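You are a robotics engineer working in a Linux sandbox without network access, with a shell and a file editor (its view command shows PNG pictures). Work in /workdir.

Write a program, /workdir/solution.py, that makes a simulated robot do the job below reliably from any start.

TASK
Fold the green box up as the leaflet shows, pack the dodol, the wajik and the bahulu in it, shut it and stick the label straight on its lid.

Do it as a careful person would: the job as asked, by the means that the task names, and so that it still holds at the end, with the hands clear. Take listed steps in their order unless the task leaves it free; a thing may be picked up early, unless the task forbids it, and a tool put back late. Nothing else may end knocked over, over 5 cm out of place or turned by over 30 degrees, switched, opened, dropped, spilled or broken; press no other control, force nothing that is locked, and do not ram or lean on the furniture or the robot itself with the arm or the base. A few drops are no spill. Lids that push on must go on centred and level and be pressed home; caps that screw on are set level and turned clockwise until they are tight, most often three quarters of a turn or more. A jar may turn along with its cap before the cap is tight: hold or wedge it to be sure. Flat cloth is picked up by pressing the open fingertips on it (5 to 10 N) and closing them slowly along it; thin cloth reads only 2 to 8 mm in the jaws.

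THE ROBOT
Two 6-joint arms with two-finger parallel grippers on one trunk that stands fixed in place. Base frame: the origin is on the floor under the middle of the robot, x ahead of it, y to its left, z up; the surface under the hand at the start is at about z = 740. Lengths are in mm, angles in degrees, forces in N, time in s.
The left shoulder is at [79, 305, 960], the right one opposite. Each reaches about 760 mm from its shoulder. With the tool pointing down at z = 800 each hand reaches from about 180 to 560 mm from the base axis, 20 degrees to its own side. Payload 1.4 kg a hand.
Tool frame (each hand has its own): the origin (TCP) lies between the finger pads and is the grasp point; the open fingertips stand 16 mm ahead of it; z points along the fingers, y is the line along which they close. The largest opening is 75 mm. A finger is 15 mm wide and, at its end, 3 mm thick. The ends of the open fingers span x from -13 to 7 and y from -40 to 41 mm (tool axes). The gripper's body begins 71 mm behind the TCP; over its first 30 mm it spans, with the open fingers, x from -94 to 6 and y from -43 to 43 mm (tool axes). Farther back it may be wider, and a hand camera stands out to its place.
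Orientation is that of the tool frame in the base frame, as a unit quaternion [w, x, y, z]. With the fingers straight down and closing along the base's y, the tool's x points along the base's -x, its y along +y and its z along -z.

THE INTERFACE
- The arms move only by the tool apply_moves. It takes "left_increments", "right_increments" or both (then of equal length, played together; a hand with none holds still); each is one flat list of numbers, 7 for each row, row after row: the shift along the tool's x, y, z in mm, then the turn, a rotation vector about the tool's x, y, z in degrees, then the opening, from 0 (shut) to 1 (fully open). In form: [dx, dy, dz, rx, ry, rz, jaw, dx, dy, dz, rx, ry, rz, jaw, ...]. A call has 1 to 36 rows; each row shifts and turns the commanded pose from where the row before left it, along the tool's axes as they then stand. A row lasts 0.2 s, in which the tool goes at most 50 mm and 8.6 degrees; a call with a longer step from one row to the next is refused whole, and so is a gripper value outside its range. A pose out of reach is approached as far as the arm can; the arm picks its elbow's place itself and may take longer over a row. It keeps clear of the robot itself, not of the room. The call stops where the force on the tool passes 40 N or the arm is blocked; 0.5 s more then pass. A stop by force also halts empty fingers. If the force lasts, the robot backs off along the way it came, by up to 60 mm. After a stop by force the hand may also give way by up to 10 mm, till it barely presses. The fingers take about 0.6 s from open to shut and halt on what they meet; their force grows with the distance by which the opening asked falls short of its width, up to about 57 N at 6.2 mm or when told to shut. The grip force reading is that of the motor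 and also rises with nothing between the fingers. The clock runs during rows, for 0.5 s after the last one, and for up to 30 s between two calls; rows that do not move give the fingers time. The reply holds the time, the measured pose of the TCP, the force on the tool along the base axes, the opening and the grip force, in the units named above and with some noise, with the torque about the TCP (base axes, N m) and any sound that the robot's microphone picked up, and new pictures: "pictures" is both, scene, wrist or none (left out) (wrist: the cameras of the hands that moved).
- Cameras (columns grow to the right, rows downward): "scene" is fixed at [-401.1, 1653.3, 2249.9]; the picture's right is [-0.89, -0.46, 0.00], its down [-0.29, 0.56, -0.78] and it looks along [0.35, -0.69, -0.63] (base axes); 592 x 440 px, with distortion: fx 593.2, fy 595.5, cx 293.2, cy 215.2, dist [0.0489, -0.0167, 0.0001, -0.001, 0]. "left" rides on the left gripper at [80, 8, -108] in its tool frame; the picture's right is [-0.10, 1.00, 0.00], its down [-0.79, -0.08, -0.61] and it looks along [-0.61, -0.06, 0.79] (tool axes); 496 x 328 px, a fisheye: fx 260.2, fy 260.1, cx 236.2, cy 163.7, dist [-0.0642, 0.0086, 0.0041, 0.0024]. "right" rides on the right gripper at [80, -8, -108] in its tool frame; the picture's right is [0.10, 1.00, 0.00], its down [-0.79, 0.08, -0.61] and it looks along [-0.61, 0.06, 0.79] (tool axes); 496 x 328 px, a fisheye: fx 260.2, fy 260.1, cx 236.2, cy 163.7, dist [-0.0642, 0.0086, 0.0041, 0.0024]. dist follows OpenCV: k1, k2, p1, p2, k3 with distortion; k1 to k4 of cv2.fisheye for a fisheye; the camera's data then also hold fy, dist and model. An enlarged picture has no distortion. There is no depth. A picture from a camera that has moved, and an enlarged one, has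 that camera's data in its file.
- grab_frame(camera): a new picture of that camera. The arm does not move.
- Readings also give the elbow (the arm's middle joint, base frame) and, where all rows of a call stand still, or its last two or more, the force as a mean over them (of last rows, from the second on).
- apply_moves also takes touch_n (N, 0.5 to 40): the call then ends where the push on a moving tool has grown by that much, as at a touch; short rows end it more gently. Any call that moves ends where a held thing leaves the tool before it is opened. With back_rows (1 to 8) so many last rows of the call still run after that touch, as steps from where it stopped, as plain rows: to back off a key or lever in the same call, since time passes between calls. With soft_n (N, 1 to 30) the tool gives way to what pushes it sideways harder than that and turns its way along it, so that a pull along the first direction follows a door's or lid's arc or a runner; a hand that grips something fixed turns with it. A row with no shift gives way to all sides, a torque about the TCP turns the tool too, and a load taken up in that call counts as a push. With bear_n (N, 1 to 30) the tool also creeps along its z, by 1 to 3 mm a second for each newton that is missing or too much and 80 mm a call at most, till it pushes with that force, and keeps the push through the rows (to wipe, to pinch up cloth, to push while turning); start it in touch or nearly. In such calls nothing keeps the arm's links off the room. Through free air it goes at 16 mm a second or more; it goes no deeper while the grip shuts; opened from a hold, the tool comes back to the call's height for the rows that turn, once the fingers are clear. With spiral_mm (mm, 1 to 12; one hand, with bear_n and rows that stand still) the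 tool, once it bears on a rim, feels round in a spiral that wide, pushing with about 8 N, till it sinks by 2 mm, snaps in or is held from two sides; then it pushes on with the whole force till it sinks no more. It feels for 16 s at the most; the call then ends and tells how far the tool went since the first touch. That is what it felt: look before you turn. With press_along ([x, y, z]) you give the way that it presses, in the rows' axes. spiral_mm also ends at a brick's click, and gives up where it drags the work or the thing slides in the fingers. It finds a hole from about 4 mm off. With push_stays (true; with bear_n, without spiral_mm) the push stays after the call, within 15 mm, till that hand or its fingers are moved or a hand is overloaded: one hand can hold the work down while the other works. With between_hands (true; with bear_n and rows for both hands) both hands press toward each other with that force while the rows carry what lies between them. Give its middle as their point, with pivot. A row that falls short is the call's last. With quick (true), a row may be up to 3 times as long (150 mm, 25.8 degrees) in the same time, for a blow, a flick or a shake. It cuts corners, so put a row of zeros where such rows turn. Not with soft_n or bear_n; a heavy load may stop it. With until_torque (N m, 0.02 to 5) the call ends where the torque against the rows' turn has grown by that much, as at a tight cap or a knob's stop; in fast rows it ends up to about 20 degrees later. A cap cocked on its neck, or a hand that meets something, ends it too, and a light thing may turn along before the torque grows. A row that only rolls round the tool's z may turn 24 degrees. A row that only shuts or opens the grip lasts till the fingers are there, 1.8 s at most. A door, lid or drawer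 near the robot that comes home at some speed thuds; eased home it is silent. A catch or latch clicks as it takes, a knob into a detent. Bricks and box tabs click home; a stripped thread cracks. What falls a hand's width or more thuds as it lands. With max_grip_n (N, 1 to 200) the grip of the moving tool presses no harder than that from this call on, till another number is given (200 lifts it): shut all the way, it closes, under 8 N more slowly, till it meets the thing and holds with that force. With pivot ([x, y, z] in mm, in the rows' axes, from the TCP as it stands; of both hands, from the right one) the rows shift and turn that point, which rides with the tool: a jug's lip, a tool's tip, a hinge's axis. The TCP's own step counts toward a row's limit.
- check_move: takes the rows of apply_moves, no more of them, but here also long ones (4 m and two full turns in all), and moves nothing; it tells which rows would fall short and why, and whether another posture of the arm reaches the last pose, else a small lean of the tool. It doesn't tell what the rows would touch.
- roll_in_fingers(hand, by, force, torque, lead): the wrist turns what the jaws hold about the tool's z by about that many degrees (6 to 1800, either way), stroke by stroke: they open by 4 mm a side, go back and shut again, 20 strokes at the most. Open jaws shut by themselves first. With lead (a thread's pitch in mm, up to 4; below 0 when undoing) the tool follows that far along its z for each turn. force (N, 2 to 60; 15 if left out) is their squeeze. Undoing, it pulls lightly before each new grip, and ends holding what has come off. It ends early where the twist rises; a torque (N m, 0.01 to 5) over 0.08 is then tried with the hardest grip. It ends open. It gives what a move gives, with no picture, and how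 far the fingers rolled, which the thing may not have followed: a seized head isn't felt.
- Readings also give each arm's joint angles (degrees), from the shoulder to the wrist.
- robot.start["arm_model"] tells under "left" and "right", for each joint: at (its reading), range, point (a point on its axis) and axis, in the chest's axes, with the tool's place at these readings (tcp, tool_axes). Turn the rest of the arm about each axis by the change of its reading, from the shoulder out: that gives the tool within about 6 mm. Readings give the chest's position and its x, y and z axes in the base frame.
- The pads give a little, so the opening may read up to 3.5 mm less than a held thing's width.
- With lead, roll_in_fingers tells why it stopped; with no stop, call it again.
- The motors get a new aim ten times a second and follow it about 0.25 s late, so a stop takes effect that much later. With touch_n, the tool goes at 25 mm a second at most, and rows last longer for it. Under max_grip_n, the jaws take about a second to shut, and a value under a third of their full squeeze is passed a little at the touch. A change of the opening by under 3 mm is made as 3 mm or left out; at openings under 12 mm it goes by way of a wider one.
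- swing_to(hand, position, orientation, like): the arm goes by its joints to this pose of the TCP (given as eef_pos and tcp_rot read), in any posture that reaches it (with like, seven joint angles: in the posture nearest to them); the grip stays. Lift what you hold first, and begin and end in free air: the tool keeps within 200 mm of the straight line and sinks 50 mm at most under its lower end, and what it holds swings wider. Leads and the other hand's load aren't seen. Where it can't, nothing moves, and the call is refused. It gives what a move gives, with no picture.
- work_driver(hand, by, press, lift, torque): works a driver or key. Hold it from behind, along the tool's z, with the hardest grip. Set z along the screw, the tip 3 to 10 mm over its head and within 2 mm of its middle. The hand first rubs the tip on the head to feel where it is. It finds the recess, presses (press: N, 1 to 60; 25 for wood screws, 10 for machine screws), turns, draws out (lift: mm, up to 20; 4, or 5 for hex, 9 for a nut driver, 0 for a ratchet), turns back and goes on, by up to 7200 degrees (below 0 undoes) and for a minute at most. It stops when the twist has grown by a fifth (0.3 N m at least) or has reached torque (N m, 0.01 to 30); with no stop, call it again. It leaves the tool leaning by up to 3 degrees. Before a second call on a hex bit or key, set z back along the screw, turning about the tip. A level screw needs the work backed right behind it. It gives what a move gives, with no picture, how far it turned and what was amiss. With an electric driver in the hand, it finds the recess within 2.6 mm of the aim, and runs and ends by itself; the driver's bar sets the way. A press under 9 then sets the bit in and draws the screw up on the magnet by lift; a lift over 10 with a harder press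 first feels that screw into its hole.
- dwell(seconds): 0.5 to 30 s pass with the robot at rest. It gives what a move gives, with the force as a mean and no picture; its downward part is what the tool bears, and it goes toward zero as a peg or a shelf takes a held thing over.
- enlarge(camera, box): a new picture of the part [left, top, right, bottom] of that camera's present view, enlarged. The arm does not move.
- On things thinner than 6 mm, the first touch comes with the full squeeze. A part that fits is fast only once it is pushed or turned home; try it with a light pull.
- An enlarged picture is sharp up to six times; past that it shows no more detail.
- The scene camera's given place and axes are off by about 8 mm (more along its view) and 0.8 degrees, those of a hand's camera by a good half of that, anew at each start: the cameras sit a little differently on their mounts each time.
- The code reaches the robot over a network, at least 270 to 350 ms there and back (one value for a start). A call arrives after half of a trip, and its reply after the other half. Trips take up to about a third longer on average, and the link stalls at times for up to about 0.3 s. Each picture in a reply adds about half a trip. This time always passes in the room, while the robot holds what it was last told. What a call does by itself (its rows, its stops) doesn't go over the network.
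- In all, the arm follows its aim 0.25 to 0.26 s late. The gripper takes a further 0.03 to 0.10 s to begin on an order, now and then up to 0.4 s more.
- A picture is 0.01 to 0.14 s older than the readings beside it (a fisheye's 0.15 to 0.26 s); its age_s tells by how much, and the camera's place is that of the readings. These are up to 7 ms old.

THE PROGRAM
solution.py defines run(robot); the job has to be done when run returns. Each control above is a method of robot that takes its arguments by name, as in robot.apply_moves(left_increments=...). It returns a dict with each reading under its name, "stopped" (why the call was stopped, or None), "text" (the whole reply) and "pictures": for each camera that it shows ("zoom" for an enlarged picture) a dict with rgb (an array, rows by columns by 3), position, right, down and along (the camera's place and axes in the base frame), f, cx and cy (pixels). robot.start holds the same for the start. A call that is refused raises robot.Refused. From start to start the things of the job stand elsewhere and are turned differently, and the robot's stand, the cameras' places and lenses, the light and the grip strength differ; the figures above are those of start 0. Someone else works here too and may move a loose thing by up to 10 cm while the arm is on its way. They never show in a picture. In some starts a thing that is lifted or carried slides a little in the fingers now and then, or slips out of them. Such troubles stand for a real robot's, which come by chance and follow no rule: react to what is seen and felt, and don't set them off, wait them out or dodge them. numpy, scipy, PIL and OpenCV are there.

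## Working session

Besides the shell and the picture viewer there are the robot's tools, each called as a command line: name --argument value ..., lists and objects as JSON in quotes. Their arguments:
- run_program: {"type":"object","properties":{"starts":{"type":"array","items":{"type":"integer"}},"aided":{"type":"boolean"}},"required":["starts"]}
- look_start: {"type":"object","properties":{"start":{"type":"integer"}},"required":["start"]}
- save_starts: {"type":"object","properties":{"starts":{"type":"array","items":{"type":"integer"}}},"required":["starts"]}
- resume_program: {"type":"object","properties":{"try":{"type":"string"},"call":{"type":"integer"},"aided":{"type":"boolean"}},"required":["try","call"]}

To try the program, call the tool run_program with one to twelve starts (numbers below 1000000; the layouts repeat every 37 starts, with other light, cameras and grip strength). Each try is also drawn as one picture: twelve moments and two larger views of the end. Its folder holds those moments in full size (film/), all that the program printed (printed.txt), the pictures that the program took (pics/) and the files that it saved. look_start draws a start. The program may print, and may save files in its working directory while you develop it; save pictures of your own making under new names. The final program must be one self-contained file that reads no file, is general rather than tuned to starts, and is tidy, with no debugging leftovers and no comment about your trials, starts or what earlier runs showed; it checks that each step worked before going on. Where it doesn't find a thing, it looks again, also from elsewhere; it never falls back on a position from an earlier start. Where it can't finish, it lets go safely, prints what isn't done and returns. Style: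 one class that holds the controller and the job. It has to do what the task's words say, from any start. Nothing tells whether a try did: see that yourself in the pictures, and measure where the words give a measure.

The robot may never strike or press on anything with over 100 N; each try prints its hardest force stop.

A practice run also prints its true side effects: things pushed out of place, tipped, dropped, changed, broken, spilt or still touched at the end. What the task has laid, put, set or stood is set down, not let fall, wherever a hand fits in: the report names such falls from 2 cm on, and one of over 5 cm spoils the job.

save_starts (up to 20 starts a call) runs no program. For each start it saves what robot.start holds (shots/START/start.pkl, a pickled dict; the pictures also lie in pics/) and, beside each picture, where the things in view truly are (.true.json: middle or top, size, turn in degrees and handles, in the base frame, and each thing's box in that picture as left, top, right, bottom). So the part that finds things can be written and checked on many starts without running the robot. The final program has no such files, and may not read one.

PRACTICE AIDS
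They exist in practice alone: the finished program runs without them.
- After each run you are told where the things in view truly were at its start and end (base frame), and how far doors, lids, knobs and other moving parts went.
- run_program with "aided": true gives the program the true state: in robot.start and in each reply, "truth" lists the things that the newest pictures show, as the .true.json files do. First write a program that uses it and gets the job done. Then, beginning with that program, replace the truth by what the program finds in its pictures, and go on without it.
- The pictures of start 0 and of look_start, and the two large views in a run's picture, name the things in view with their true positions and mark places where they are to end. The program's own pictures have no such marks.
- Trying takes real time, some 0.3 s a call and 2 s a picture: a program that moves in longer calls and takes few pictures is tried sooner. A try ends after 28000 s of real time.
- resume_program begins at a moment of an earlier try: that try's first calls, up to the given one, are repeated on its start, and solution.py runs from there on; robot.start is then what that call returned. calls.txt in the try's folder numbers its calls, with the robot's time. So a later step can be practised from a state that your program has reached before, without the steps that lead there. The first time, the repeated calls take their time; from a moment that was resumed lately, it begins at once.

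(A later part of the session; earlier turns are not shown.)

```bash
cd /workdir; cat > sq.sh <<'E'
#!/bin/bash
./sm.sh runs/$1/out.txt | sed -E 's/ !STOPPED[^!|]*held thing[^!|]*/ ~/g; s/ (lfe|lbe|rfe|rbe)=(8[0-9]|9[0-9])\((8[0-9]|9[0-9])\)//g; s/ [lr]t=-?[0-9]\(-?[0-9]\)//g; s/no step can be done with the box where it is/NOSTEP/g; s/\.//g; s/\[ /[/g; s/ \]/]/g' | cut -c1-${2:-170}
E
chmod +x sq.sh; ./sq.sh 040_start12 | tail -32;  ./sq.sh 040_start16 | tail -36
```

```text
# runs/040_start12/outtxt

122 lever left inner l [385 95 54] c56 | li=27(24)
160 lever right inner l [386 96 53] c66 | ri=25(24)
193 lever front l [384 96 54] c76 | front=23(24)
226 fold front from 56 to 142 r [382 95 53] ~| front=84(84) li=27(24)
275 slide by front l [375 99 53] to [405 69 37] c100 | front=83(84) li=27(24)
294 lever tuck l [405 74 37] c106 | tuck=20(23) li=27(24) rfe=-4(-1)
327 slide by front l [405 71 38] to [453 20 -2] c116 | front=83(84) li=27(24) rfe=-4(-1)
351 lift the lid l [455 18 -2] ~| back=53(53) li=27(24)
392 push back l [457 21 -3] c136 NONE NONE NONE | back=83(82)
499 slide by front r [445 -22 14] to [449 -37 78] c154 | front=84(84) back=82(74)
531 push left back ear r [441 -31 79] c163 | lbe=71(73)
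580 push left front ear r [442 -31 79] c174 | lfe=71(74)
634 push right back ear l [440 -29 79] c185 | rbe=34(81)
686 push right front ear l [442 -30 79] c200 | rfe=76(76)
726 fold left inner from 56 to 112 r [444 -28 80] c208 | li=50(52)
749 raise left r [442 -28 79] c218 | lo=50(50) li=51(41)
785 slide by front r [442 -30 79] to [454 -2 31] c230 | front=84(84) li=50(41)
808 roll left r [455 -2 32] c238 !STOPPED stopped (right hand): the force on the tool passed its limit a ~!STOPPED stopped in row 3 (right hand): the force on the tool pa
1047 roll left r [457 -3 36] c314 ~!STOPPED stopped in row 1 (right hand): the force on the tool passed it !STOPPED stopped in row 1 (right hand): the force on the tool p
1270 roll left r [483 -3 34] c387 !STOPPED stopped in row 3 (left hand): the arm was blocked; the command !STOPPED stopped in row 3 (right hand): the force on the tool pa
299 fold front from 66 to 142 l [454 13 109] ~| front=85(85)
342 slide by right inner l [446 3 109] to [454 -48 45] ~| ri=46(44)
362 slide by front r [435 -59 43] to [455 -39 43] c136 | front=84(85)
383 lever left inner r [452 -39 43] c143 !STOPPED right hand out of reach, approached as far as the arm can row  !SNAG the arm stopped: right hand out of reach, approache
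401 lever left inner r [454 -38 43] c154 !STOPPED right hand out of reach, approached as far as the arm can row  !SNAG the arm stopped: right hand out of reach, approache
415 lever left inner r [454 -38 43] c165 !STOPPED right hand out of reach, approached as far as the arm can row  !SNAG the arm stopped: right hand out of reach, approache
430 slide by front r [453 -38 43] to [453 -18 43] c176 | front=84(85) li=3(0)
448 lever left inner r [458 -19 42] c183 !STOPPED right hand out of reach, approached as far as the arm can row  !SNAG the arm stopped: right hand out of reach, approache
465 lever left inner r [456 -19 43] c193 !STOPPED right hand out of reach, approached as far as the arm can row  !SNAG the arm stopped: right hand out of reach, approache
480 slide by front r [456 -18 43] to [476 -18 43] c204 | front=84(85) li=4(0)
497 lever left inner r [475 -14 43] c211 | li=20(18)
528 slide by front r [475 -15 43] to [450 -27 -12] c221 | front=84(85)
557 lift the lid l [455 -29 -12] c231 | back=52(52)
597 push back l [452 -25 -13] c241 | back=88(87) lbe=-7(-11) rbe=-8(1)
655 push left back ear l [454 -28 -13] c253 | lbe=1(1)
709 push left back ear l [484 -50 -8] c265 | lbe=72(75)
758 push left front ear l [485 -49 -8] !STOPPED right hand out of reach, approached as far as the arm can row  !SNAG the arm stopped: right hand out of reach, approached 
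787 push left front ear l [485 -50 -8] !STOPPED right hand out of reach, approached as far as the arm can row  !SNAG the arm stopped: right hand out of reach, approached 
824 push left front ear l [485 -48 -8] !STOPPED right hand out of reach, approached as far as the arm can row  !SNAG the arm stopped: right hand out of reach, approached 
852 slide by front r [486 -49 -8] to [439 -3 63] !STOPPED left hand out of reach, approached as far as the arm can row 1 !SNAG the arm stopped: left hand out of reach, ap
879 push left front ear l [483 -48 -9] !STOPPED right hand out of reach, approached as far as the arm can row  !SNAG the arm stopped: right hand out of reach, approached 
908 push left front ear l [486 -50 -8] !STOPPED left hand out of reach, approached as far as the arm can row 1 !SNAG the arm stopped: left hand out of reach, approached a
929 push left front ear l [488 -48 -8] !STOPPED right hand out of reach, approached as far as the arm can row  !SNAG the arm stopped: right hand out of reach, approached 
958 slide by front r [486 -48 -8] to [396 0 -72] c338 | front=85(85) lw=-5(0)
999 push left front ear l [409 0 -72] c348 | lfe=84(19) lw=-5(0)
1051 push left front ear l [439 -9 -88] c363 | lfe=74(76) lw=-4(0)
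1098 slide by front l [438 -10 -88] to [398 -6 -104] c373 | front=87(85)
1123 push right back ear r [401 -6 -104] c382 |
1174 push right front ear r [403 -8 -104] c395 | rfe=75(76)
1212 fold left inner from 56 to 112 l [404 -11 -104] ~| li=55(54)
1238 raise left l [404 -29 -102] c418 | lbe=76(90) lo=49(50) li=52(41)
1277 roll left l [402 -26 -101] !SNAG the box is not as it was | lbe=76(90) lo=49(50) li=39(41)
1290 roll left l [403 -27 -101] c439 ~!STOPPED stopped in row 9 (left hand): the held thing left the tool; th !SOUND heard click, click | front=88(78) back=87(78)
1376 raise right r [408 -27 -100] c475 | li=81(100) rfe=77(84) rbe=79(84) ro=45(49) ri=43(33)
1426 slide by front r [407 -29 -101] to [447 -29 -101] c489 | front=91(91) li=81(100) rfe=78(87) rbe=79(84) ri=43(33)
1442 roll left l [442 -31 -101] c498 NONE | lo=89(90) lt=81(83) li=81(96) rfe=78(83) rbe=79(84) ri=42(33)
```

```bash
cd /workdir; ./sq.sh 040_start16 400 | tail -5 | cut -c1-400;  ./sq.sh 040_start18 | tail -22; ./sq.sh 040_start20 | tail -30; ./sq.sh 040_start4 | tail -12; ./sq.sh 040_start25 | tail -22
```

```text
1277 roll left l [402 -26 -101] !SNAG the box is not as it was | lbe=76(90) lo=49(50) li=39(41)
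1290 roll left l [403 -27 -101] c439 ~!STOPPED stopped in row 9 (left hand): the held thing left the tool; th !SOUND heard click, click | front=88(78) back=87(78)
1376 raise right r [408 -27 -100] c475 | li=81(100) rfe=77(84) rbe=79(84) ro=45(49) ri=43(33)
1426 slide by front r [407 -29 -101] to [447 -29 -101] c489 | front=91(91) li=81(100) rfe=78(87) rbe=79(84) ri=43(33)
1442 roll left l [442 -31 -101] c498 NONE | lo=89(90) lt=81(83) li=81(96) rfe=78(83) rbe=79(84) ri=42(33)
198 slide by front l [442 -22 -61] to [420 4 -69] c77 | front=84(85)
211 lever right inner r [418 0 -69] c84 | ri=25(25)
248 slide by front l [413 2 -71] to [434 -23 -31] c95 | front=84(85)
266 lever tuck l [434 -21 -31] c101 | tuck=23(24)
298 lift the lid l [434 -21 -31] c113 | back=55(54)
332 slide by front r [429 -25 -28] to [453 -26 -20] c120 | front=84(85) lbe=5(1)
354 slide by front r [449 -27 -21] to [449 -7 -21] c127 | front=84(85) lbe=6(1)
379 slide by front r [449 -19 -21] to [453 -40 -13] c135 | front=84(85) lbe=6(1)
401 push back l [451 -39 -13] NONE c144 | back=84(84) tuck=14(-2)
459 push left back ear l [446 -49 -17] c157 | back=75(84) lbe=71(73) lw=4(1)
512 push left front ear l [449 -49 -16] c168 | lfe=77(76)
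567 slide by front r [449 -47 -16] to [440 1 -72] c179 | front=80(85)
601 push right back ear r [449 -0 -73] c189 | rbe=74(76)
645 push right front ear r [451 -0 -73] c200 | front=85(79) rfe=-1(76) rw=-5(0)
695 fold left inner from 56 to 112 l [449 -0 -72] ~| li=47(53)
717 raise left l [456 -20 -73] c227 | lo=48(89) li=52(44) rbe=79(76)
758 roll left l [453 -21 -72] c242 | back=74(70) lfe=74(90) lo=48(52) lt=34(23) li=62(72) rbe=79(76)
811 roll left l [459 -18 -73] c263 ~!STOPPED stopped in row 1 (left hand): the held thing left the tool; th !STOPPED stopped in row 4 (left hand): the arm was blocked (ha
907 slide by front l [462 -21 -74] to [442 18 -82] c299 | front=91(90) back=85(88) rbe=80(76)
927 fold right inner from 66 to 112 r [439 17 -82] ~| ri=50(52)
951 raise right r [441 21 -83] c317 | lo=86(90) li=72(101) rfe=74(84) ro=40(90) ri=52(42)
992 roll left l [437 20 -83] c334 ~| lo=88(90) lt=80(91) li=71(88) rfe=74(84) ri=48(42)
286 slide by front l [357 93 -65] to [345 61 -49] c103 | front=84(84)
298 lever tuck l [345 60 -49] c109 | tuck=21(23)
330 lift the lid l [341 58 -49] ~| back=57(56)
366 push back l [341 62 -50] NONE c132 | back=69(77) lid=114(-19) tuck=6(-31)
420 push back l [338 63 -49] NONE c143 | back=83(81) lid=114(0) tuck=6(-54) lbe=-3(1) NONE NONE | back=76(81) lid=115(-1) tuck=6(-49)
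517 push right back ear r [283 28 -51] ~| back=17(44) lid=-0(95) tuck=-45(-54) li=20(25) lw=0(-42) rbe=2(0) rw=0(-41) | lid=96(99) tuck=-46(-54) li=20(25) lw=0(-42) rbe=2
592 push back l [288 12 -42] NONE c183 | front=79(68) back=71(72) lid=78(74) lbe=-20(0) li=20(25) lw=-39(-42) rbe=1(-7) rw=-51(-41)
657 push back l [293 10 -42] !SNAG the box is not as it was | front=79(68) back=74(72) lbe=-18(-7) li=20(25) rbe=0(-7) rw=-49(-41)
681 push back l [291 13 -43] c202 | front=79(68) back=90(92) li=20(25) rw=-44(-41)
731 slide by right inner r [291 14 -42] to [291 -5 -66] ~| front=79(68) tuck=-53(-49) li=20(25) ri=31(29)
762 push left back ear l [288 13 -66] c221 | front=80(68) back=93(122) tuck=-53(-49) lbe=1(2)
808 push left back ear l [275 8 -62] !STOPPED stopped in row 13 (left hand): the force on the tool passed it !SNAG the arm stopped: stopped in row 13 (left hand): the for
840 push left back ear l [267 6 -58] c244 | front=80(68) back=91(106) lid=55(59) tuck=-53(-49) lfe=27(1) lbe=2(3)
884 slide by right inner r [261 -5 -54] to [301 -25 -62] ~| front=81(68) back=90(106) lid=55(59) tuck=-53(-49) lfe=27(1) ri=32(29)
913 push left back ear l [293 -14 -61] c263 | front=81(68) back=93(114) tuck=-53(-49) lfe=24(1) lbe=1(4)
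958 push left back ear l [279 -21 -54] c274 | front=80(84) tuck=-53(-49) lfe=26(1) lbe=6(6)
997 slide by right inner r [270 -34 -49] to [290 -34 -113] ~| tuck=-53(-49) lfe=26(20) ri=35(34)
1030 push left back ear l [304 -16 -112] c293 | back=86(92) tuck=-53(-49) lbe=70(70) li=23(20)
1073 push left front ear l [294 -12 -111] c304 | back=86(92) lfe=68(70)
1118 slide by left inner l [294 -14 -111] to [354 44 -87] ~!STOPPED stopped in row 4 (left hand): the held thing left the tool; th c316 | back=86(92) lfe=66(70) li=29(27)
1143 push right back ear r [356 22 -87] c325 | lfe=66(70) rbe=72(127)
1187 slide by right inner r [354 21 -87] to [374 21 -87] ~| lfe=64(70) ri=38(34)
1211 push right front ear r [371 32 -86] c346 | front=84(76) lfe=65(70) rfe=35(35) ri=39(34)
1250 push right front ear r [373 33 -85] c357 | lid=60(57) lfe=65(70) rfe=72(74) ri=39(34)
1289 slide by right inner r [373 33 -86] to [454 16 -118] ~| lid=61(57) lfe=64(69) ri=39(34)
1313 slide by right inner r [455 27 -116] to [435 47 -108] c374 | lid=62(57) lfe=64(69) rbe=70(74) ri=38(34)
1333 slide by right inner r [443 56 -108] to [443 76 -116] c380 | lfe=64(69) ri=39(34)
1349 slide by left inner l [452 81 -117] to [452 -43 -61] ~!STOPPED stopped in row 4 (left hand): the held thing left the tool; th c388 | li=33(30) ri=42(34)
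1373 fold left inner from 56 to 95 l [490 -47 -59] c396 | li=41(43) ri=42(34)
1398 slide by left inner l [491 -43 -57] to [470 -42 -65] c403 | li=43(43) rfe=70(74) ri=40(34) !SNAG NOSTEP | rfe=70(74) ri=40(34) !SNAG NOSTEP | rfe=70(74) rbe=70(73) r
606 push right back ear r [374 -27 -97] c195 | rbe=75(74) ro=19(0) ri=-20(25)
655 push right front ear r [373 -31 -97] c208 | rfe=71(72)
702 fold left inner from 56 to 112 l [374 -32 -97] ~| li=53(52)
728 raise left l [370 -42 -96] c232 | lbe=75(92) lo=49(50)
766 roll left l [373 -39 -95] c246 ~!STOPPED stopped in row 7 (left hand): the held thing left the tool; th !SOUND heard click, click | front=88(79) back=87(72) rbe=78(74
864 fold right inner from 56 to 112 r [380 -39 -93] ~| front=87(79) ri=51(52)
889 slide by front l [374 -36 -94] to [414 -36 -94] c291 | front=91(91)
908 raise right r [409 -34 -94] c300 | li=98(101) rfe=70(84) ro=47(90) ri=52(43)
950 roll right r [407 -38 -96] c315 ~!SOUND heard click, click | lt=80(76) li=98(103) !TRAY DONE
1060 put the dodol l [408 -41 -95] c363 | li=96(103) ri=63(98)
1118 put the wajik l [410 -38 -96] NONE c390 NONE !SNAG NOSTEP | lt=81(76) li=98(103) ri=63(98) !SNAG NOSTEP | lt=81(76) li=99(10
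1336 put the wajik l [410 -41 -96] c498 | li=99(103) ri=81(98)
862 raise left r [444 -62 106] c261 | lfe=72(98) lo=51(51) li=44(37)
902 slide by front l [444 -61 106] to [361 63 50] c273 | front=83(84) lfe=73(80) lo=51(46) li=44(37)
921 roll left r [363 57 51] c282 ~!SOUND heard click, click | front=89(84) back=87(72) lt=81(90) li=99(89)
1018 fold right inner from 56 to 95 l [359 61 51] ~| front=88(84) lt=81(90) li=99(89) ri=44(45)
1039 raise right l [353 58 52] c326 | lt=81(89) li=99(91) rbe=76(90) ro=49(90) ri=44(33)
1082 slide by front l [350 55 52] to [370 -121 132] c339 | front=87(90) lt=81(89) li=99(91) ri=46(33)
1107 roll right l [368 -120 132] c347 !STOPPED stopped in row 1 (left hand): the arm was blocked; the command !STOPPED stopped in row 1 (left hand): the arm was blocked; 
1187 slide by front l [367 -117 133] to [367 -77 149] c375 | front=90(90) lt=82(87) li=100(92)
1229 put the dodol l [370 -82 149] c394 | lt=81(87) li=99(92) !SNAG the wajik is not in the fingers | lt=81(87) li=99(92) !SNAG the wajik is not in the fingers | lt=81(87
1385 put the wajik l [367 -82 148] c482 ~!SNAG the arm stopped: stopped in row 5 (left hand): the held thing lef | lt=80(87) li=98(92)
1405 put the wajik l [369 -82 149] c492 | lt=80(87) li=98(92)
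1452 put the wajik l [368 -81 149] c519 | lt=81(87) li=98(92)
1477 make room l [369 -83 150] c532 | lt=81(87) li=98(92)
1523 put the bahulu l [372 -83 149] c557 | lt=81(87) li=98(92)
1546 slide by front r [370 -87 151] to [390 -87 103] c569 | front=89(89) lt=81(87) li=98(92)
1569 bend left wing at 0 by tuck r [385 -86 103] c577 | lt=81(87) li=98(92) lw=90(90)
1616 bend right wing at -18 by tuck l [384 -87 104] c589 | lt=81(87) li=98(92) rw=87(88)
1661 slide by front r [382 -87 102] to [342 -107 118] c602 | front=92(91) lt=81(87) li=98(92)
1693 bend tuck at 15 by right wing r [346 -104 118] c610 | tuck=65(66) lt=81(87) li=98(92) !SNAG NOSTEP | lt=81(87) li=98(92)
1778 slide by front r [345 -107 117] to [465 -87 125] NONE c630 !STOPPED left hand out of reach, approached as far as the arm can row 1 | front=91(89) lt=81(87) li=98(92)
1820 shut the lid l [459 -92 124] !STOPPED left hand out of reach, approached as far as the arm can row 1 !SNAG the arm stopped: left hand out of reach, approached as far
1832 shut the lid l [462 -91 125] !STOPPED left hand out of reach, approached as far as the arm can row 3 !SNAG the arm stopped: left hand out of reach, approached as far
```

```bash
cd /workdir; cat src/15_room.py; cat ckl.py
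```

```text
    # ---------------------------------------------------------------- clearance

    def build_gripper(self):
        """Balls (x, y, z, radius) that fill the shut fingers and the rest of the left hand."""
        finger, rim = [], []
        for depth in (2, 7, 13, 20, 28, 37, 47, 58, 70):
            r = np.interp(depth, (0, 28, 66), (1.5, 3.6, 11.5))
            back = -6.5 - 0.85 * depth + r
            row = np.linspace(back, 6.5 - r, 2 + int((6 - back) / max(2 * r, 11)))
            finger += [(x, r, -depth, r) for x in row]
            rim += [depth in (2, 37, 70) and x in (row[0], row[-1]) for x in row]
        palm = [(x, y, -96, 14) for x in (-80, -56, -32, -8) for y in (-30, -10, 10, 30)]
        rest = [(-44, 0, z, 31) for z in (-136, -161, -186)] + [(x, 5, -142, 7) for x in (0, 20, 40, 60)] + [(86, 8, -135, 16)]
        self.fingers = np.vstack([finger, np.array(finger) * (1, -1, 1, 1)])
        self.hand = np.vstack([self.fingers, palm, rest])
        self.radii = np.r_[self.hand[:, 3], 31, 29, 35, 35, [32] * 6]
        self.rim = np.flatnonzero(rim * 2 + [abs(ball[1]) > 20 for ball in palm] + [True] * (len(rest) + 9) + [False])

    def hand_balls(self, h, goal, jaw):
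        """Centres of the balls that fill a hand."""
        opening = np.sign(self.hand[:, 1]) * (np.arange(len(self.hand)) < len(self.fingers))
        return carry(goal, self.hand[:, :3] * (1, SIDE[h], 1)
                     + Y * (opening * SIDE[h] * np.asarray(jaw)[..., None] / 2)[..., None])

    def balls(self, h, q, jaw):
        """Centres of the balls that fill an arm, in its own reckoning."""
        tool, points, axes = self.chain(self.arms[h], q)
        wrist = carry(tool, (-44, 0, -183))
        out = unit(points[..., 4, :] - wrist)
        more = [wrist + out * 45, wrist + out * 68] + [points[..., 3, :] + axes[..., 3, :] * d for d in (12, -12)]
        more += [points[..., 3, :] + (points[..., 2, :] - points[..., 3, :]) * t for t in np.linspace(0.2, 1, 5)]
        more.append(points[..., 1, :])
        return np.concatenate([self.hand_balls(h, tool, jaw), np.stack(more, -2)], -2)

    def true_balls(self, h, q, jaw):
        a = self.arms[h]
        return carry(self.base(a, a.learnt), self.balls(h, q + a.learnt[:6] + a.learnt[18:] * self.torques(a, q), jaw))

    def body(self, h, q, jaw, push=0):
        """An arm's balls as the robot reckons them from its orders, and as they truly are."""
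        return np.stack([self.balls(h, q + push * (SOFTNESS + GIVE), jaw), self.true_balls(h, q, jaw)], -3)

    def stance(self, h):
        a = self.arms[h]
        return self.body(h, a.q, a.jaw, a.push)

    def slabs(self, angles=None, place=np.eye(4)):
        """The panels that stand off the table and the sweets in the box, as slabs (pose, low corner, high corner)."""
        return {**{name: (place @ fold, np.r_[panel.outline.min(0), 0] + 18 * Y * ("wing" in name),
                           np.r_[panel.outline.max(0), 2 * HALF_CARD])
                   for (name, panel), fold in zip(self.panels.items(), self.folded(angles).values())
                   if (panel.outline @ fold[2, :2]).max() + fold[2, 3] > 8},
                **{name: block(place @ spot, SWEET) for name, spot in self.packed.items()}}

    def box_slabs(self):
        return self.slabs(place=self.box) if self.box_places else {}

    def gap(self, centres, slabs, touch=()):
        """What balls have to spare from slabs. The fingers may come nearer, and may touch some."""
        is_finger = np.arange(centres.shape[-2]) < len(self.fingers)
        spare, gaps = self.radii[:len(is_finger)] + np.where(is_finger, 2, 7), np.full(centres.shape[:-2], 99.0)
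        for name, (place, low, high) in slabs.items():
            first = len(self.fingers) if name in touch else 0
            distance = box_distance(carry(inv(place), centres[..., first:, :]), low, high)
            gaps = np.minimum(gaps, (distance - spare[first:]).min(-1))
        return gaps

    def room(self, body, touch=()):
        """What an arm has to spare from the robot's trunk and mast, its own shoulder, the table and the things that stand about."""
        true, count = body[..., 1, :, :], len(self.fingers)
        trunk = (box_distance(body[..., self.rim, :], *PLATE) - self.radii[self.rim]).min(-1) - (25, 8)
        above = true[..., 2] - self.radii - TABLE
        table = np.minimum(above[..., count:].min(-1) - 7, np.where(above[..., :count].min(-1) < -4, -9, 99))
        hand, (elbow, shoulder) = self.rim[:-9], np.moveaxis(body[..., 0, -2:, None, :], -3, 0)
        offs, along = body[..., 0, hand, :] - shoulder, unit(elbow - shoulder)
        own = norm(offs - along * np.maximum(dot(offs, along), 0)[..., None]) - self.radii[hand] - 62
        return np.min([trunk.min(-1), table, own.min(-1), true[..., 0].min(-1, where=abs(true[..., 1]) < 90, initial=200) - 95,
                       self.gap(true, self.obstacles, touch)], 0)

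    def apart(self, one, other):
        """What two arms have to spare from each other."""
        p, q, radii = one[..., self.rim, :], other[..., self.rim, :], self.radii[self.rim]
        square = dot(p, p)[..., None] + dot(q, q)[..., None, :] - 2 * p @ np.swapaxes(q, -1, -2)
        return ((np.sqrt(np.maximum(square, 0)) - radii - radii[:, None]).min((-1, -2)) - (29, 12)).min(-1)

    def between(self, a, start, end, step=38):
        """Rows of joint angles that lead evenly from one posture to another."""
        poses = self.chain(a, np.linspace(start, end, 9))[0]
        steps = six(inv(poses[:-1]) @ poses[1:])
        count = int(8 * max(norm(steps[:, 3:]).max() / step, norm(steps[:, :3]).max() / 8)) + 1
        return np.linspace(start, end, count + 1)[1:]

    def route(self, h, goal, jaw):
        """Rows of joint angles that take a hand to a pose through free air, or None."""
        a, other = self.arms[h], self.stance(OTHER[h])
        slabs = self.box_slabs()
        end = self.motor_angles(h, goal)[0]

        def room(q):
            body = self.body(h, np.stack([q, q], 1), np.array([jaw, a.jaw]))
            true = body[..., 1, :, :]
            return np.min([self.room(body), self.apart(body, other), self.gap(true, slabs) - a.load,
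                           true[..., 2].min(-1) - TABLE - 12 - a.load], (0, 2))

        def tries():
            for ups in (0, 0), (0, 50), (50, 0), (50, 50), (50, 120), (120, 50), (120, 120), (200, 200):
                yield [shift(0, 0, up) @ p for p, up in zip((a.goal, goal), ups) if up]
            for height in 170, 220, 255, 290:
                yield [shift(0, 0, max(TABLE + height - p[2, 3], 10)) @ p for p in (a.goal, goal)]
            for back in 40, 90:
                yield [a.goal @ shift(0, 0, -back), goal @ shift(0, 0, -back)]
            for _ in range(150):
                ends = [[p @ shift(0, 0, -self.random.uniform(20, 110)), shift(0, 0, self.random.uniform(20, 70)) @ p][self.random.integers(2)]
                        for p in (a.goal, goal)]
                vias = shift(self.random.normal(0, 55, 3) + self.random.normal(0, 45, (2, 3)) + (0, 40 * SIDE[h], 70)) @ ends
                yield [p for p in (ends[0], *vias, ends[1]) if self.random.random() < 0.7]

        first, last = room(np.array([a.q, end]))
        best, best_spare = None, -99
        for k, vias in enumerate(tries()):
            stops, spare = self.motor_angles(h, np.array([*vias, goal]))
            if spare[:-1].min(initial=9) < 0:
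                continue
            path = np.vstack([self.between(a, p, q, 19) for p, q in zip([a.q, *stops], stops)])
            count = np.arange(len(path))
            spare = (room(path) - np.min([first + count * 1.5, last + count[::-1] * 1.5, 13.5 + 0 * count], 0)).min()
            if spare > best_spare:
                best, best_spare = stops, spare
            if best_spare > -1.5 - k / 13:
                return np.vstack([self.between(a, p, q) for p, q in zip([a.q, *best], best)])
        return None

    def travel(self, h, goal, jaw=None):
        a = self.arms[h]
        jaw = a.jaw if jaw is None else jaw
        path = self.route(h, goal, jaw)
        if path is None and self.park(h):
            path = self.route(h, goal, jaw)
        if path is None:
            raise Snag(f"the {h} hand has no free way")
        self.follow(h, path, goal, jaw)

    def follow(self, h, path, goal, jaw):
        a = self.arms[h]
        if a.adrift:
            self.anchor(h)
        a.goal, a.jaw, a.effort, a.push, orders = goal, jaw, np.zeros(7), np.zeros(6), []
        for q in path:
            a.q, a.sense = q, np.clip(a.sense + (q - a.q) / 0.25, -1, 1)
            orders.append(self.order(a))
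        self.send({h: orders})

    def park(self, h):
        """Takes a hand to its own side of the table, if there is a way. Tells whether it went."""
        a, goal = self.arms[h], pose(aimed(-Z, (-1, -0.3 * SIDE[h], 0)), (260, 420 * SIDE[h], 930))
        path = self.route(h, goal, a.jaw) if norm(a.goal[:3, 3] - goal[:3, 3]) > 40 else None
        if path is not None:
            self.follow(h, path, goal, a.jaw)
        return path is not None

    def reach(self, h, goal, jaw=None, body=None):
        """Brings a hand to a pose, with the other one out of the way of it and of its work."""
        jaw = self.arms[h].jaw if jaw is None else jaw
        body = self.body(h, self.motor_angles(h, goal)[0], jaw) if body is None else body
        if self.apart(body, self.stance(OTHER[h])).min() < 25 or self.route(h, goal, jaw) is None:
            self.park(OTHER[h])
        self.travel(h, goal, jaw)
import sys,glob
_a=sys.argv; sys.argv=_a[:1]
exec(open('/workdir/dry.py').read().split("if __name__")[0]); sys.argv=_a
def ck(run,k):
    global p
    state,start,truth,n=pickle.load(open(glob.glob(f'/workdir/runs/{run}/ck{k}_call*.pkl')[0],'rb'))
    p=Dry.__new__(Dry); p.__dict__.update(state); p.robot=SimpleNamespace(start=start); p.log=[]; p.clock=0; p.ok=False; p.n=0; p.skip=None; p.truth=truth
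    return p
```

```bash
cd /workdir; cat src/20_vision.py
```

```text
    # ---------------------------------------------------------------- the box's shape

    def build_blank(self):
        """The panels, and points along their cut edges and creases."""
        table = dict(MIDDLE_PANELS)
        for h in HANDS:
            for name, (parent, crease, outline) in SIDE_PANELS.items():
                table[f"{h} {name}"] = (f"{h} {parent}" if parent in SIDE_PANELS else parent, -SIDE[h] * X, crease,
                                        (np.array(outline) * (-SIDE[h], 1))[::-SIDE[h]])
        floor = np.array([(-1, -1), (1, -1), (1, 1), (-1, 1)]) * (FLOOR_X, FLOOR_Y)
        self.panels = {"floor": SimpleNamespace(parent=None, outline=floor, line=["floor"])}
        for name, (parent, way, crease, outline) in table.items():
            self.panels[name] = SimpleNamespace(
                parent=parent, way=way, hinge=way * crease + Z * HALF_CARD, axis=np.cross(way, Z),
                outline=np.array(outline, float), line=self.panels[parent].line + [name])
        names = list(self.panels)
        lines = [("floor", "floor", (np.array(SLOT) * (sx, sy))[::sx * sy]) for sx in (1, -1) for sy in (1, -1)]
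        for name, panel in self.panels.items():
            hull = cv2.convexHull(panel.outline.astype(np.float32))[:, 0]
            panel.normals = unit(np.roll(hull, -1, 0) - hull) @ [[0, -1], [1, 0]]
            panel.limits = dot(panel.normals, hull)
            panel.length = norm(panel.outline[0] - panel.outline[-1])
            if panel.parent:
                lines += [(name, name, panel.outline[[-1, 0]]), (panel.parent, name, panel.outline[[0, -1]])]
            if panel.parent and name not in ("back", "lid"):
                lines.append((name, "floor", panel.outline))
        rows = []
        for name, crease, line in lines:
            points, ways = dotted(line, 5.0)
            for point, way in zip(points, ways):
                inside = [p for p in self.panels.values() if p.parent == name and crease == "floor"
                          and abs(point @ p.way[:2] - p.hinge @ p.way) < 2.5]
                if not inside or name == "floor":
                    rows.append((*point, way[1], -way[0], names.index(name), names.index(crease)))
        rows = np.array(rows)
        self.edges = SimpleNamespace(points=np.c_[rows[:, :2], np.full(len(rows), HALF_CARD)],
                                     normals=np.c_[rows[:, 2:4], np.zeros(len(rows))],
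                                     panel=rows[:, 4].astype(int), crease=rows[:, 5].astype(int))
        self.moved_by = np.array([[other in panel.line[1:] for other in names] for panel in self.panels.values()])

    def folded(self, angles=None):
        """Each panel's motion from the flat blank to its place at these crease angles."""
        angles = {**self.angles, **(angles or {})}
        poses = {"floor": np.eye(4)}
        for name, panel in list(self.panels.items())[1:]:
            poses[name] = poses[panel.parent] @ swing(panel.hinge, panel.axis, angles[name])
        return poses

    @property
    def box(self):
        return planar(*self.box_places[-1])

    def hidden(self, eye, points, poses, balls=(np.zeros((0, 3)), 0)):
        """Which points (box frame) the box itself or an arm hides from the eye."""
        sights = points - eye
        length = norm(sights)
        out = np.zeros(len(points), bool)
        for panel, place in zip(self.panels.values(), poses):
            place = shift(SWEET * Z) if self.packed and not panel.parent else place
            start, ways = carry(inv(place), eye), sights @ place[:3, :3]
            t = (HALF_CARD - start[2]) / np.where(abs(ways[:, 2]) < 1e-6, 1e-6, ways[:, 2])
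            hits = start[:2] + ways[:, :2] * t[:, None]
            out |= (t > 0) & ((1 - t) * length > 1.5) & (hits @ panel.normals.T < panel.limits + 0.5).all(1)
        centres, radii = balls[0] - eye, balls[1]
        far = norm(centres)
        along = (sights / length[:, None]) @ centres.T
        near = far ** 2 - along ** 2 < (radii + 1.5 + 0.02 * far) ** 2
        return out | (near & (along > 0) & (along < length[:, None] + radii) & (far > 40)).any(1)

    def edge_points(self, eye, angles):
        """The edges of the faces that are turned toward the eye, in the box frame."""
        poses = np.array(list(self.folded(angles).values()))
        e, own = self.edges, poses[self.edges.panel]
        middle = (own[:, :3, :3] @ e.points[..., None])[..., 0] + own[:, :3, 3]
        outward, up = (own[:, :3, :3] @ e.normals[..., None])[..., 0], own[:, :3, 2]
        facing = dot(unit(eye - middle), up)
        fold = np.array([{**self.angles, **angles}[name] for name in self.panels])[e.crease]
        side = np.sign(facing)
        mitre = np.clip(-side * np.tan(np.radians(fold) / 2), -2, 0.6)
        points = middle + HALF_CARD * (up * side[:, None] + outward * mitre[:, None])
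        usable = (abs(facing) > 0.15) & ((e.crease == 0) | (fold > 25))
        return points, outward, up, usable, poses

    # ---------------------------------------------------------------- seeing the box

    def shoot(self, h):
        """A new view of a hand's camera. The things that it shows are noted."""
        self.reply = {**self.reply, **self.robot.grab_frame(camera=h)}
        view = self.prepare(h, self.reply["pictures"][h])
        view.found = {} if self.arms[h].white is None else self.notice(view)
        return view

    def prepare(self, h, camera):
        """A picture with what the fitting needs: where the arms are in it, and the part that they leave free."""
        rgb = cv2.GaussianBlur(camera["rgb"].astype(np.float32), (0, 0), 0.6)
        view = SimpleNamespace(hand=h, camera=camera, rgb=rgb, green=rgb[..., 1] - rgb[..., 0], light=rgb.mean(2),
                               q=self.joints(h), free=np.ones(rgb.shape[:2], np.uint8))
        view.balls = carry(inv(self.eye(view)), np.vstack([self.true_balls(k, self.joints(k), self.width(k)) for k in HANDS]))
        for centre, radius, pixel in zip(view.balls, np.tile(self.radii, 2), project(camera, view.balls)):
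            if norm(centre) > 40 and centre[2] > 0:
                size = camera["f"] * np.arcsin(min(0.99, (radius + 3) / norm(centre))) + 3
                cv2.circle(view.free, tuple(pixel.astype(int)), int(size), 0, -1)
        (red, green, blue), free = np.moveaxis(rgb, -1, 0), view.free > 0
        view.card = (green > 1.25 * red + 4) & (green > 1.08 * blue + 3) & free
        view.bare = (rgb.min(2) > 0.8 * rgb.max(2)) & (view.light > 0.5 * np.percentile(view.light, 90)) & free
        view.rays = rays(camera, np.stack(choices(range(2, rgb.shape[0], 5), range(2, rgb.shape[1], 5))[::-1], -1))
        return view

    def eye(self, view, learnt=None):
        """The true pose of the camera that took a view."""
        a = self.arms[view.hand]
        learnt = a.learnt if learnt is None else learnt
        return self.true_pose(a, view.q, learnt) @ a.mount @ motion(learnt[12:18])

    def find_edges(self, view, eye, angles, reach):
        """Looks across each visible edge of the model for the edge in the picture."""
        points, outward, up, usable, poses = self.edge_points(eye[:3, 3], angles)
        local = inv(eye)
        pixels = project(view.camera, carry(local, points))
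        height, width = view.light.shape
        usable &= (abs(pixels - (width / 2, height / 2)) < (width / 2 - 4, height / 2 - 4)).all(1)
        usable &= unit(carry(local, points))[:, 2] > 0.55
        index = np.flatnonzero(usable)
        index = index[~self.hidden(eye[:3, 3], points[index], poses, (carry(eye, view.balls), np.tile(self.radii, 2)))]
        points, outward, pixels = points[index], outward[index], pixels[index]
        across = unit(project(view.camera, carry(local, points + np.cross(up[index], outward))) - pixels)[:, ::-1] * (1, -1)
        across *= np.sign(dot(project(view.camera, carry(local, points + outward)) - pixels, across))[:, None]
        offsets = np.arange(-reach - 3.5, reach + 3.6, 0.5)
        line = pixels[:, None] + across[:, None] * offsets[:, None]
        green, light = sample(view.green, line), sample(view.light, line)
        inside, beyond = green[:, :-10], green[:, 10:]
        is_green = inside > 0.17 * light[:, :-10] + 3
        colour = (green[:, 3:-7] - green[:, 7:-3]) / np.maximum(inside, 8)
        shade = abs(light[:, 3:-7] - light[:, 7:-3]) / (light[:, :-10] + light[:, 10:] + 10) * 2
        on_green = (beyond > 0.17 * light[:, 10:] + 3) & (np.minimum(green[:, 7:-3], green[:, 8:-2]) > 0.15 * light[:, 7:-3])
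        found, strength = peak(is_green * np.where(on_green, np.minimum(shade * 1.5, shade * 0.3 + 0.2), colour),
                               offsets[5:-5], reach)
        return SimpleNamespace(index=index, points=points, across=across, target=pixels + across * found[:, None],
                               off=found, strength=strength, poses=poses)

    def stray(self, view, eye, angles):
        """How much card a view shows outside the model's silhouette, and how much bare table inside it."""
        card, bare = view.card[2::5, 2::5], view.bare[2::5, 2::5]
        points = eye[:3, 3] + 900 * view.rays @ eye[:3, :3].T
        covered, floor = (np.uint8(self.hidden(eye[:3, 3], points, poses)).reshape(card.shape)
                          for poses in (self.folded(angles).values(), [np.eye(4)]))
        near, inside = (cv2.morphologyEx(covered, way, np.ones((3, 3), np.uint8)) > 0 for way in (cv2.MORPH_DILATE, cv2.MORPH_ERODE))
        blobs = cv2.connectedComponents(np.uint8(card))[1]
        return (card & ~near & np.isin(blobs, blobs[inside])).sum() + (bare & inside & (floor == 0)).sum()

    def fit_box(self, view, eye, guess, spread, reaches):
        """Fits the camera's pose (box frame) and the creases to a view.

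        spread: how far the box (shift, yaw) and the camera (turn, shift) may be off.
        """
        names, free = list(self.panels), self.unsure
        columns = [names.index(name) for name in free]
        prior = np.r_[spread[0], spread[0], spread[1], [spread[2]] * 3, [spread[3]] * 3, list(free.values())] ** -2.0
        x, start = np.zeros(len(prior)), eye

        def state():
            return (inv(planar(*x[:3], 0)) @ start @ motion(x[3:9]),
                    {name: guess.get(name, self.angles[name]) + d for name, d in zip(free, x[9:])})

        for reach in reaches:
            eye, angles = state()
            e = self.find_edges(view, eye, angles, reach)
            good = e.strength > 0.14
            index, points, across, off = e.index[good], e.points[good], e.across[good], e.off[good]
            local = carry(inv(eye), points)
            slope = np.stack([dot(project(view.camera, local + d * 0.1) - project(view.camera, local), across) * 10
                              for d in np.eye(3)], -1)
            in_box = slope @ eye[:3, :3].T
            parts = [in_box[:, :2], np.radians(np.cross(points, in_box)[:, 2:]),
                     -np.radians(np.cross(local, slope)), -slope]
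            for name, column in zip(free, columns):
                panel, place = self.panels[name], e.poses[column]
                parts.append((np.radians(np.cross(points - carry(place, panel.hinge), in_box) @ (place[:3, :3] @ panel.axis))
                              * self.moved_by[self.edges.panel[index], column])[:, None])
            jacobian, change = np.hstack(parts), np.zeros(len(x))
            trust = np.clip(e.strength[good] / 0.5, 0.25, 1) ** 2 * np.where(self.edges.crease[index] > 0, 0.3, 1)
            for scale in (reach, reach / 2, reach / 3, reach / 4, reach / 4):
                weight = trust / (1 + ((off - jacobian @ change) / scale) ** 2) ** 2 / max(1, reach / 2) ** 2
                normal, pull = jacobian.T @ (jacobian * weight[:, None]), jacobian.T @ (weight * off)
                change = np.linalg.solve(normal + np.diag(prior), pull - prior * x)
            x = x + change
        eye, angles = state()
        normal, pull = normal[3:, 3:], pull[3:] - normal[3:] @ change
        creases = np.linalg.inv(normal[6:, 6:] + np.diag(prior[9:]))
        hit = np.zeros(len(e.index), bool)
        hit[good] = abs(off - jacobian @ change) < 1.3
        doubt = np.diag(np.linalg.inv(jacobian.T @ (jacobian * weight[:, None]) + np.diag(prior))) ** 0.5
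        stray = self.stray(view, eye, angles)
        return SimpleNamespace(
            eye=eye, angles=angles, stray=stray, doubt=dict(zip(free, doubt[9:])),
            carried={name: hit[self.moved_by[self.edges.panel[e.index], k]] for k, name in enumerate(names)},
            hits=hit.sum(), share=hit.mean() if len(hit) else 0.0, score=hit.sum() - 0.7 * ((~hit).sum() + stray),
            seen={name: hit[(self.edges.panel[e.index] == k) & (self.edges.crease[e.index] == 0)] for k, name in enumerate(names)},
            normal=normal[:6, :6] - normal[:6, 6:] @ creases @ normal[6:, :6],
            pull=pull[:6] - normal[:6, 6:] @ creases @ (pull[6:] - prior[9:] * x[9:]))

    def scan(self, view, fit, name):
        """Tries a crease at all its angles, and fits the box anew with the best one."""
        def score(angle):
            e = self.find_edges(view, fit.eye, {**fit.angles, name: angle}, 3)
            return (1.7 * (e.strength > 0.14) * np.exp(-(e.off / 2.2) ** 2) - 0.7).sum() - 0.7 * self.stray(view, fit.eye, {**fit.angles, name: angle})

        best = max(range(-3 if name == "lid" else -45, 115, 3), key=score)
        new = self.fit_box(view, fit.eye, {**fit.angles, name: best}, (3, 1, 0.5, 2), (4, 3, 2, 2))
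        plain = new.seen[name].sum() > max(9, 0.6 * len(new.seen[name])) or new.stray < fit.stray * 0.7 - 8
        return new if plain and new.score > fit.score + 8 else fit

    # ---------------------------------------------------------------- learning the arms

    def fit_mount(self, view):
        """Finds how the camera sits on the open hand, from the fingers' outline."""
        h = view.hand
        a = self.arms[h]
        points, ways = (np.vstack(v) * (1, SIDE[h], 1) for v in zip(*(dotted(np.array(line, float), 2.5)
                                                                     for line in GRIPPER_OUTLINE)))
        image = view.rgb[..., 1]
        dark = np.median(image[-38:-13, 170:330])
        x, prior = np.zeros(6), ARM_SPREAD[12:18] ** -2.0

        def pixels(x, ahead=0.0):
            return project(view.camera, carry(inv(a.mount @ motion(x)), points + ways * ahead))

        for reach in (24, 18, 12, 8, 4, 2, 2):
            here = pixels(x)
            across = unit(pixels(x, 0.2) - here)[:, ::-1] * (SIDE[h], -SIDE[h])
            offsets = np.arange(-reach - 4, reach + 4.1, 0.5)
            line = sample(image, here[:, None] + across[:, None] * offsets[:, None])
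            off, strength = peak((line[:, 8:-4] - line[:, 4:-8]) * (line[:, :-12] < dark * 1.6)
                                 * (line[:, 12:] > 1.35 * line[:, :-12]), offsets[6:-6], reach)
            jacobian = np.stack([dot(pixels(x + d * 0.01) - here, across) * 100 for d in np.eye(6)], -1)
            change = np.zeros(6)
            for scale in (reach, reach / 2, reach / 4, reach / 4):
                weight = (strength > 12) / (1 + ((off - jacobian @ change) / scale) ** 2) ** 2 / max(1, reach / 2) ** 2
                normal = jacobian.T @ (jacobian * weight[:, None]) + np.diag(prior)
                change = np.linalg.solve(normal, jacobian.T @ (weight * off) - prior * x)
            x = x + change
        if (weight > 0.5).mean() < 0.55:
            return False
        a.mean[12:18] = a.learnt[12:18] = x
        a.weight[12:18, 12:18] = np.linalg.inv(np.linalg.inv(normal) + np.diag([0.05] * 3 + [0.3] * 3) ** 2)
        return True

    def look_errors(self, looks):
        """How far the model is off at some looks of one hand, its slopes, and the unknowns that these belong to."""
        h, size = looks[0].hand, len(ARM_MEAN)
        many = SimpleNamespace(hand=h, **{k: np.array([getattr(look, k) for look in looks])
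                                          for k in ("q", "eye", "place")})
        places = np.array(self.box_places)[many.place]

        def error(d):
            return six(inv(planar(*(places + d[size:]).T) @ many.eye) @ self.eye(many, self.arms[h].learnt + d[:size]))

        off = error(np.zeros(size + 3))
        slopes = np.stack([(error(d * 0.01) - off) * 100 for d in np.eye(size + 3)], -1)
        return off, slopes, [np.r_[np.arange(size) + HANDS.index(h) * size, 2 * size + 3 * k + np.arange(3)]
                             for k in many.place]

    def remember(self, view, fit):
        """Keeps what a fit tells about the camera's pose over the box, and learns from it."""
        soften = np.linalg.inv(np.eye(6) + fit.normal * LOOK_NOISE ** 2)
        look = SimpleNamespace(hand=view.hand, q=view.q, eye=fit.eye, place=len(self.box_places) - 1,
                               normal=soften @ fit.normal, pull=soften @ fit.pull)
        if self.looks and not self.touched:
            off, slope, index = (v[0] for v in self.look_errors([look]))
            noise = np.linalg.inv(look.normal + 1e-4 * np.eye(6))
            off = off - noise @ look.pull
            self.touched = off @ np.linalg.solve(slope @ self.doubt[np.ix_(index, index)] @ slope.T + noise, off) > 60
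        if self.touched:
            place = self.eye(view) @ inv(fit.eye)
            self.box_places.append(np.r_[place[:2, 3], heading(place)])
            look.place, self.touched = look.place + 1, False
        self.looks.append(look)
        self.adjust()

    def adjust(self, rounds=2):
        """Finds the arms' errors and the box's places that agree best with all the looks."""
        size = len(ARM_MEAN)
        for _ in range(rounds):
            normal = np.diag(np.r_[np.zeros(2 * size), np.full(3 * len(self.box_places), 1e-3)])
            pull = np.zeros(len(normal))
            for i, (h, a) in enumerate(self.arms.items()):
                own = np.arange(size) + i * size
                normal[np.ix_(own, own)] += a.weight
                pull[own] -= a.weight @ (a.learnt - a.mean)
                looks = [look for look in self.looks if look.hand == h]
                for look, off, slope, index in zip(looks, *self.look_errors(looks)) if looks else ():
                    force = look.pull - look.normal @ off
                    look.misfit = force @ np.linalg.solve(look.normal + 1e-3 * np.eye(6), force)
                    trust = 1 / (1 + look.misfit / 40) if len(looks) > 4 else 1
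                    normal[np.ix_(index, index)] += trust * slope.T @ look.normal @ slope
                    pull[index] += trust * slope.T @ force
            change = np.linalg.solve(normal, pull)
            for i, a in enumerate(self.arms.values()):
                a.learnt = a.learnt + change[i * size:(i + 1) * size]
            self.box_places = list(self.box_places + change[2 * size:].reshape(-1, 3))
        self.doubt = np.linalg.inv(normal)
        for a in self.arms.values():
            a.goal = self.true_pose(a, a.q, a.learnt)

    def look(self, h, view=None, guesses=({},)):
        """Looks at the box and updates its place and its creases. Returns the fit if the box was seen."""
        view, fits = view or self.shoot(h), []
        known = sum(look.hand == h for look in self.looks) > 4
        fine, wide = (6, 4, 3, 2, 2), (20, 16, 12, 8, 5, 3, 2, 2)

        def starts():
            if known:
                yield self.box, guesses, (3, 1, 0.5, 2), fine if len(guesses) == 1 else wide[2:]
            if self.box_places:
                yield self.box, guesses, (15, 4, 0.7, 3) if known else (20, 5, 4, 20), wide
            for guess in guesses[:2]:
                for place in [] if any(fit.share > 0.6 for fit in fits) else self.spot_box(view, guess):
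                    yield place, [guess], (20, 6, 0.7, 3) if known else (25, 6, 4, 20), wide

        for place, shapes, spread, reaches in starts():
            fits += [self.fit_box(view, inv(place) @ self.eye(view), guess, spread, reaches) for guess in shapes]
            if self.box_places and any(fit.share > 0.7 and fit.stray < 25 for fit in fits):
                break
        fit = max(fits, key=lambda fit: fit.score, default=None)
        for name, doubt in self.unsure.items() if fit and known else ():
            hits, share = (fit.carried[name], 0.7) if fit.stray > 20 else (fit.seen[name], 0.5 * (doubt > 2))
            if "top" not in name and hits.sum() < share * len(hits) - 2:
                fit = self.scan(view, fit, name)
        if fit is None or fit.hits < 50 or fit.share < 0.45:
            return None
        for name, doubt in fit.doubt.items():
            self.angles[name], self.unsure[name] = fit.angles[name], min(self.unsure[name], max(1.5 * doubt, 1.0))
        self.remember(view, fit)
        return fit

    def vantages(self, h, target, far=(190, 290), count=500, tilt=32, high=0.27):
        """Free poses in which a hand's camera looks down on a point, and how far the arm has to go for each."""
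        a = self.arms[h]
        turns = (spin(self.random.uniform(-tilt, tilt, (count, 3)) * (1, 1, 0), 1.0)
                 @ spin(Z, self.random.uniform(-180, 180, count)) @ spin(Y, 180))
        goals = placed(turns, target, carry(a.mount, unit((0, -high, 1)) * self.random.uniform(*far, (count, 1))))
        q, spare = self.motor_angles(h, goals)
        goals, q = goals[spare > 5], q[spare > 5]
        body = self.body(h, q, OPEN)
        good = np.minimum(self.room(body), self.gap(body[:, 1], self.box_slabs())) > 14
        good &= goals[:, 2, 3] > TABLE + 45
        return goals[good], norm((q[good] - a.q) * (2, 2, 1.5, 1, 1, 0.7))

    def in_sight(self, h, goal, points, poses):
        """Which points (box frame) the camera of an open hand would see from a pose."""
        eye = inv(self.box) @ goal @ self.arms[h].mount
        local = carry(inv(eye), points)
        seen = (abs(project(self.robot.start["pictures"][h], local) - (248, 150)) < (230, 140)).all(1) & (local[:, 2] > 0)
        hand = self.hand_balls(h, inv(self.box) @ goal, OPEN), self.radii[:len(self.hand)]
        seen[seen] = ~self.hidden(eye[:3, 3], points[seen], poses, hand)
        return seen

    def insight(self, h, goal, names):
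        """How well a hand's camera would see, from a pose, the worst of some creases and the box as a whole."""
        eye = inv(self.box) @ goal @ self.arms[h].mount
        points, outward, up, usable, poses = self.edge_points(eye[:3, 3], {})
        usable[usable] = self.in_sight(h, goal, points[usable], poses)
        ways = points - eye[:3, 3]
        across = unit(np.cross(np.cross(up, outward), ways)) / norm(ways)[:, None]
        seen = [usable.sum() / 130]
        for name in names:
            k, panel = list(self.panels).index(name), self.panels[name]
            moves = np.cross(poses[k, :3, :3] @ panel.axis, points - carry(poses[k], panel.hinge))
            seen.append(norm(dot(moves, across) * usable * self.moved_by[self.edges.panel, k]) / 0.6)
        return min(*seen, 1.2)

    def inspect(self, h, after, disturbed=(), mishaps=()):
        """Finds out how the creases stand that a step should have brought to these angles."""
        after = {name: angle for name, angle in after.items() if name in self.panels}
        before = {name: self.angles[name] for name in after}
        guesses = [{name: before[name] + (after[name] - before[name]) * t for name in after} for t in (1, 0, 0.55, 1.25)]
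        guesses[2:] = mishaps or guesses[2:]
        self.angles.update(after)
        self.unsure.update({name: max(self.unsure[name], 2.5) for name in self.unsure if abs(self.angles[name]) > 8})
        names = [name for name in after if "top" not in name]
        self.unsure.update({**dict.fromkeys(disturbed, 7.0), **dict.fromkeys(after, 3.0), **dict.fromkeys(names, 12.0)})
        middle = np.mean([carry(self.folded()[name], [*self.panels[name].outline.mean(0), 0]) for name in ["floor", *names]], 0)
        for attempt in range(9):
            hand = h if attempt % 3 < 2 else OTHER[h]
            if attempt or self.insight(hand, self.arms[hand].goal, names) < 0.7:
                goals, far = self.vantages(hand, carry(self.box, middle), (190, 290) if attempt < 2 else (250, 380))
                near = np.argsort(far + (far < 35 * bool(attempt)) * 500)[:30]
                if not len(near):
                    continue
                best = max(near, key=lambda k: self.insight(hand, goals[k], names) - far[k] / 400 + self.random.uniform(0, 0.1))
                with suppress(Snag):
                    self.reach(hand, goals[best], OPEN)
            fit = self.look(hand, guesses=guesses if after else ({},))
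            if fit and fit.stray < 25 + 10 * attempt and all(
                    fit.doubt[name] < 4 + 5 * ("inner" in name) and fit.seen[name].sum() >= 0.4 * len(fit.seen[name]) for name in names):
                return True
            self.unsure.update(dict.fromkeys(names, 12.0))
        return False

    def calibrate(self, h, count):
        """Looks at the flat blank from postures that differ widely. Returns the views."""
        a, n, views = self.arms[h], 3000, []
        tips = np.c_[self.random.uniform(220, 470, n), self.box[1, 3] + self.random.uniform(-240, 240, n),
                     TABLE + self.random.uniform(95, 190, n)]
        goals = pose(spin(np.c_[self.random.uniform(-42, 42, (n, 2)), np.zeros(n)], 1.0)
                     @ spin(Z, self.random.uniform(-180, 180, n)) @ spin(Y, 180.0), tips)
        q, spare = self.motor_angles(h, goals)
        goals, q = goals[spare > 8], q[spare > 8]
        local = carry(inv(goals @ a.mount) @ self.box, self.edges.points[::6])
        pixels = project(self.robot.start["pictures"][h], local)
        good = (((pixels > 10) & (pixels < (485, 230))).all(-1) & (local[..., 2] > 0)).mean(-1) > 0.55
        body = self.body(h, q[good], OPEN)
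        good[good] = np.minimum(self.room(body), self.apart(body, self.stance(OTHER[h]))) > 25
        goals, q = goals[good], q[good] * (2, 2, 1.5, 1, 1, 0.5)
        chosen = [norm(q - q.mean(0)).argmax()]
        while len(chosen) < min(count, len(q)):
            chosen.append(norm(q[:, None] - q[chosen]).min(1).argmax())
        while chosen:
            nearest = min(chosen, key=lambda k: norm(q[k] - a.q * (2, 2, 1.5, 1, 1, 0.5)))
            chosen.remove(nearest)
            with suppress(Snag):
                self.travel(h, goals[nearest], OPEN)
                views.append(self.shoot(h))
                self.look(h, views[-1])
        return views

    def spot_box(self, view, angles):
        """Poses at which the box, as it is folded, covers the green of a view."""
        evidence = np.where(view.card, 1.0, -1.0) * view.free
        grid = np.stack(choices(np.arange(-225, 230, 25.0), np.arange(-105, 280, 25.0), [HALF_CARD]), -1)
        points = np.vstack([carry(fold, grid[(grid[:, :2] @ panel.normals.T < panel.limits).all(1)])
                            for panel, fold in zip(self.panels.values(), self.folded(angles).values())])
        known = len(self.looks) > 8
        middle, spread = (self.box_places[-1], np.array([130, 130, 35])) if known else ((380, 0, 0), np.array([250, 330, 180]))
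        places = middle + spread * self.random.uniform(-1, 1, (3000 if known else 9000, 3))
        for size in (24, 16, 10, 6, 4):
            local = carry(inv(self.eye(view)) @ planar(*places.T), points)
            pixels = project(view.camera, local).astype(np.float32)
            scores = (cv2.remap(evidence, pixels[..., 0], pixels[..., 1], cv2.INTER_NEAREST) * (local[..., 2] > 0)).sum(1)
            best = []
            while len(best) < 4 and scores.max() > 15:
                best.append(places[scores.argmax()])
                scores[norm(wrap((places - best[-1]) * (0.25, 0.25, 1))) < 18] = 0
            if not best:
                return []
            places = np.vstack([best, np.repeat(best, 250, 0) + self.random.normal(0, size, (250 * len(best), 3)) * (1, 1, 0.4)])
        return [planar(*place) for place in best]
```

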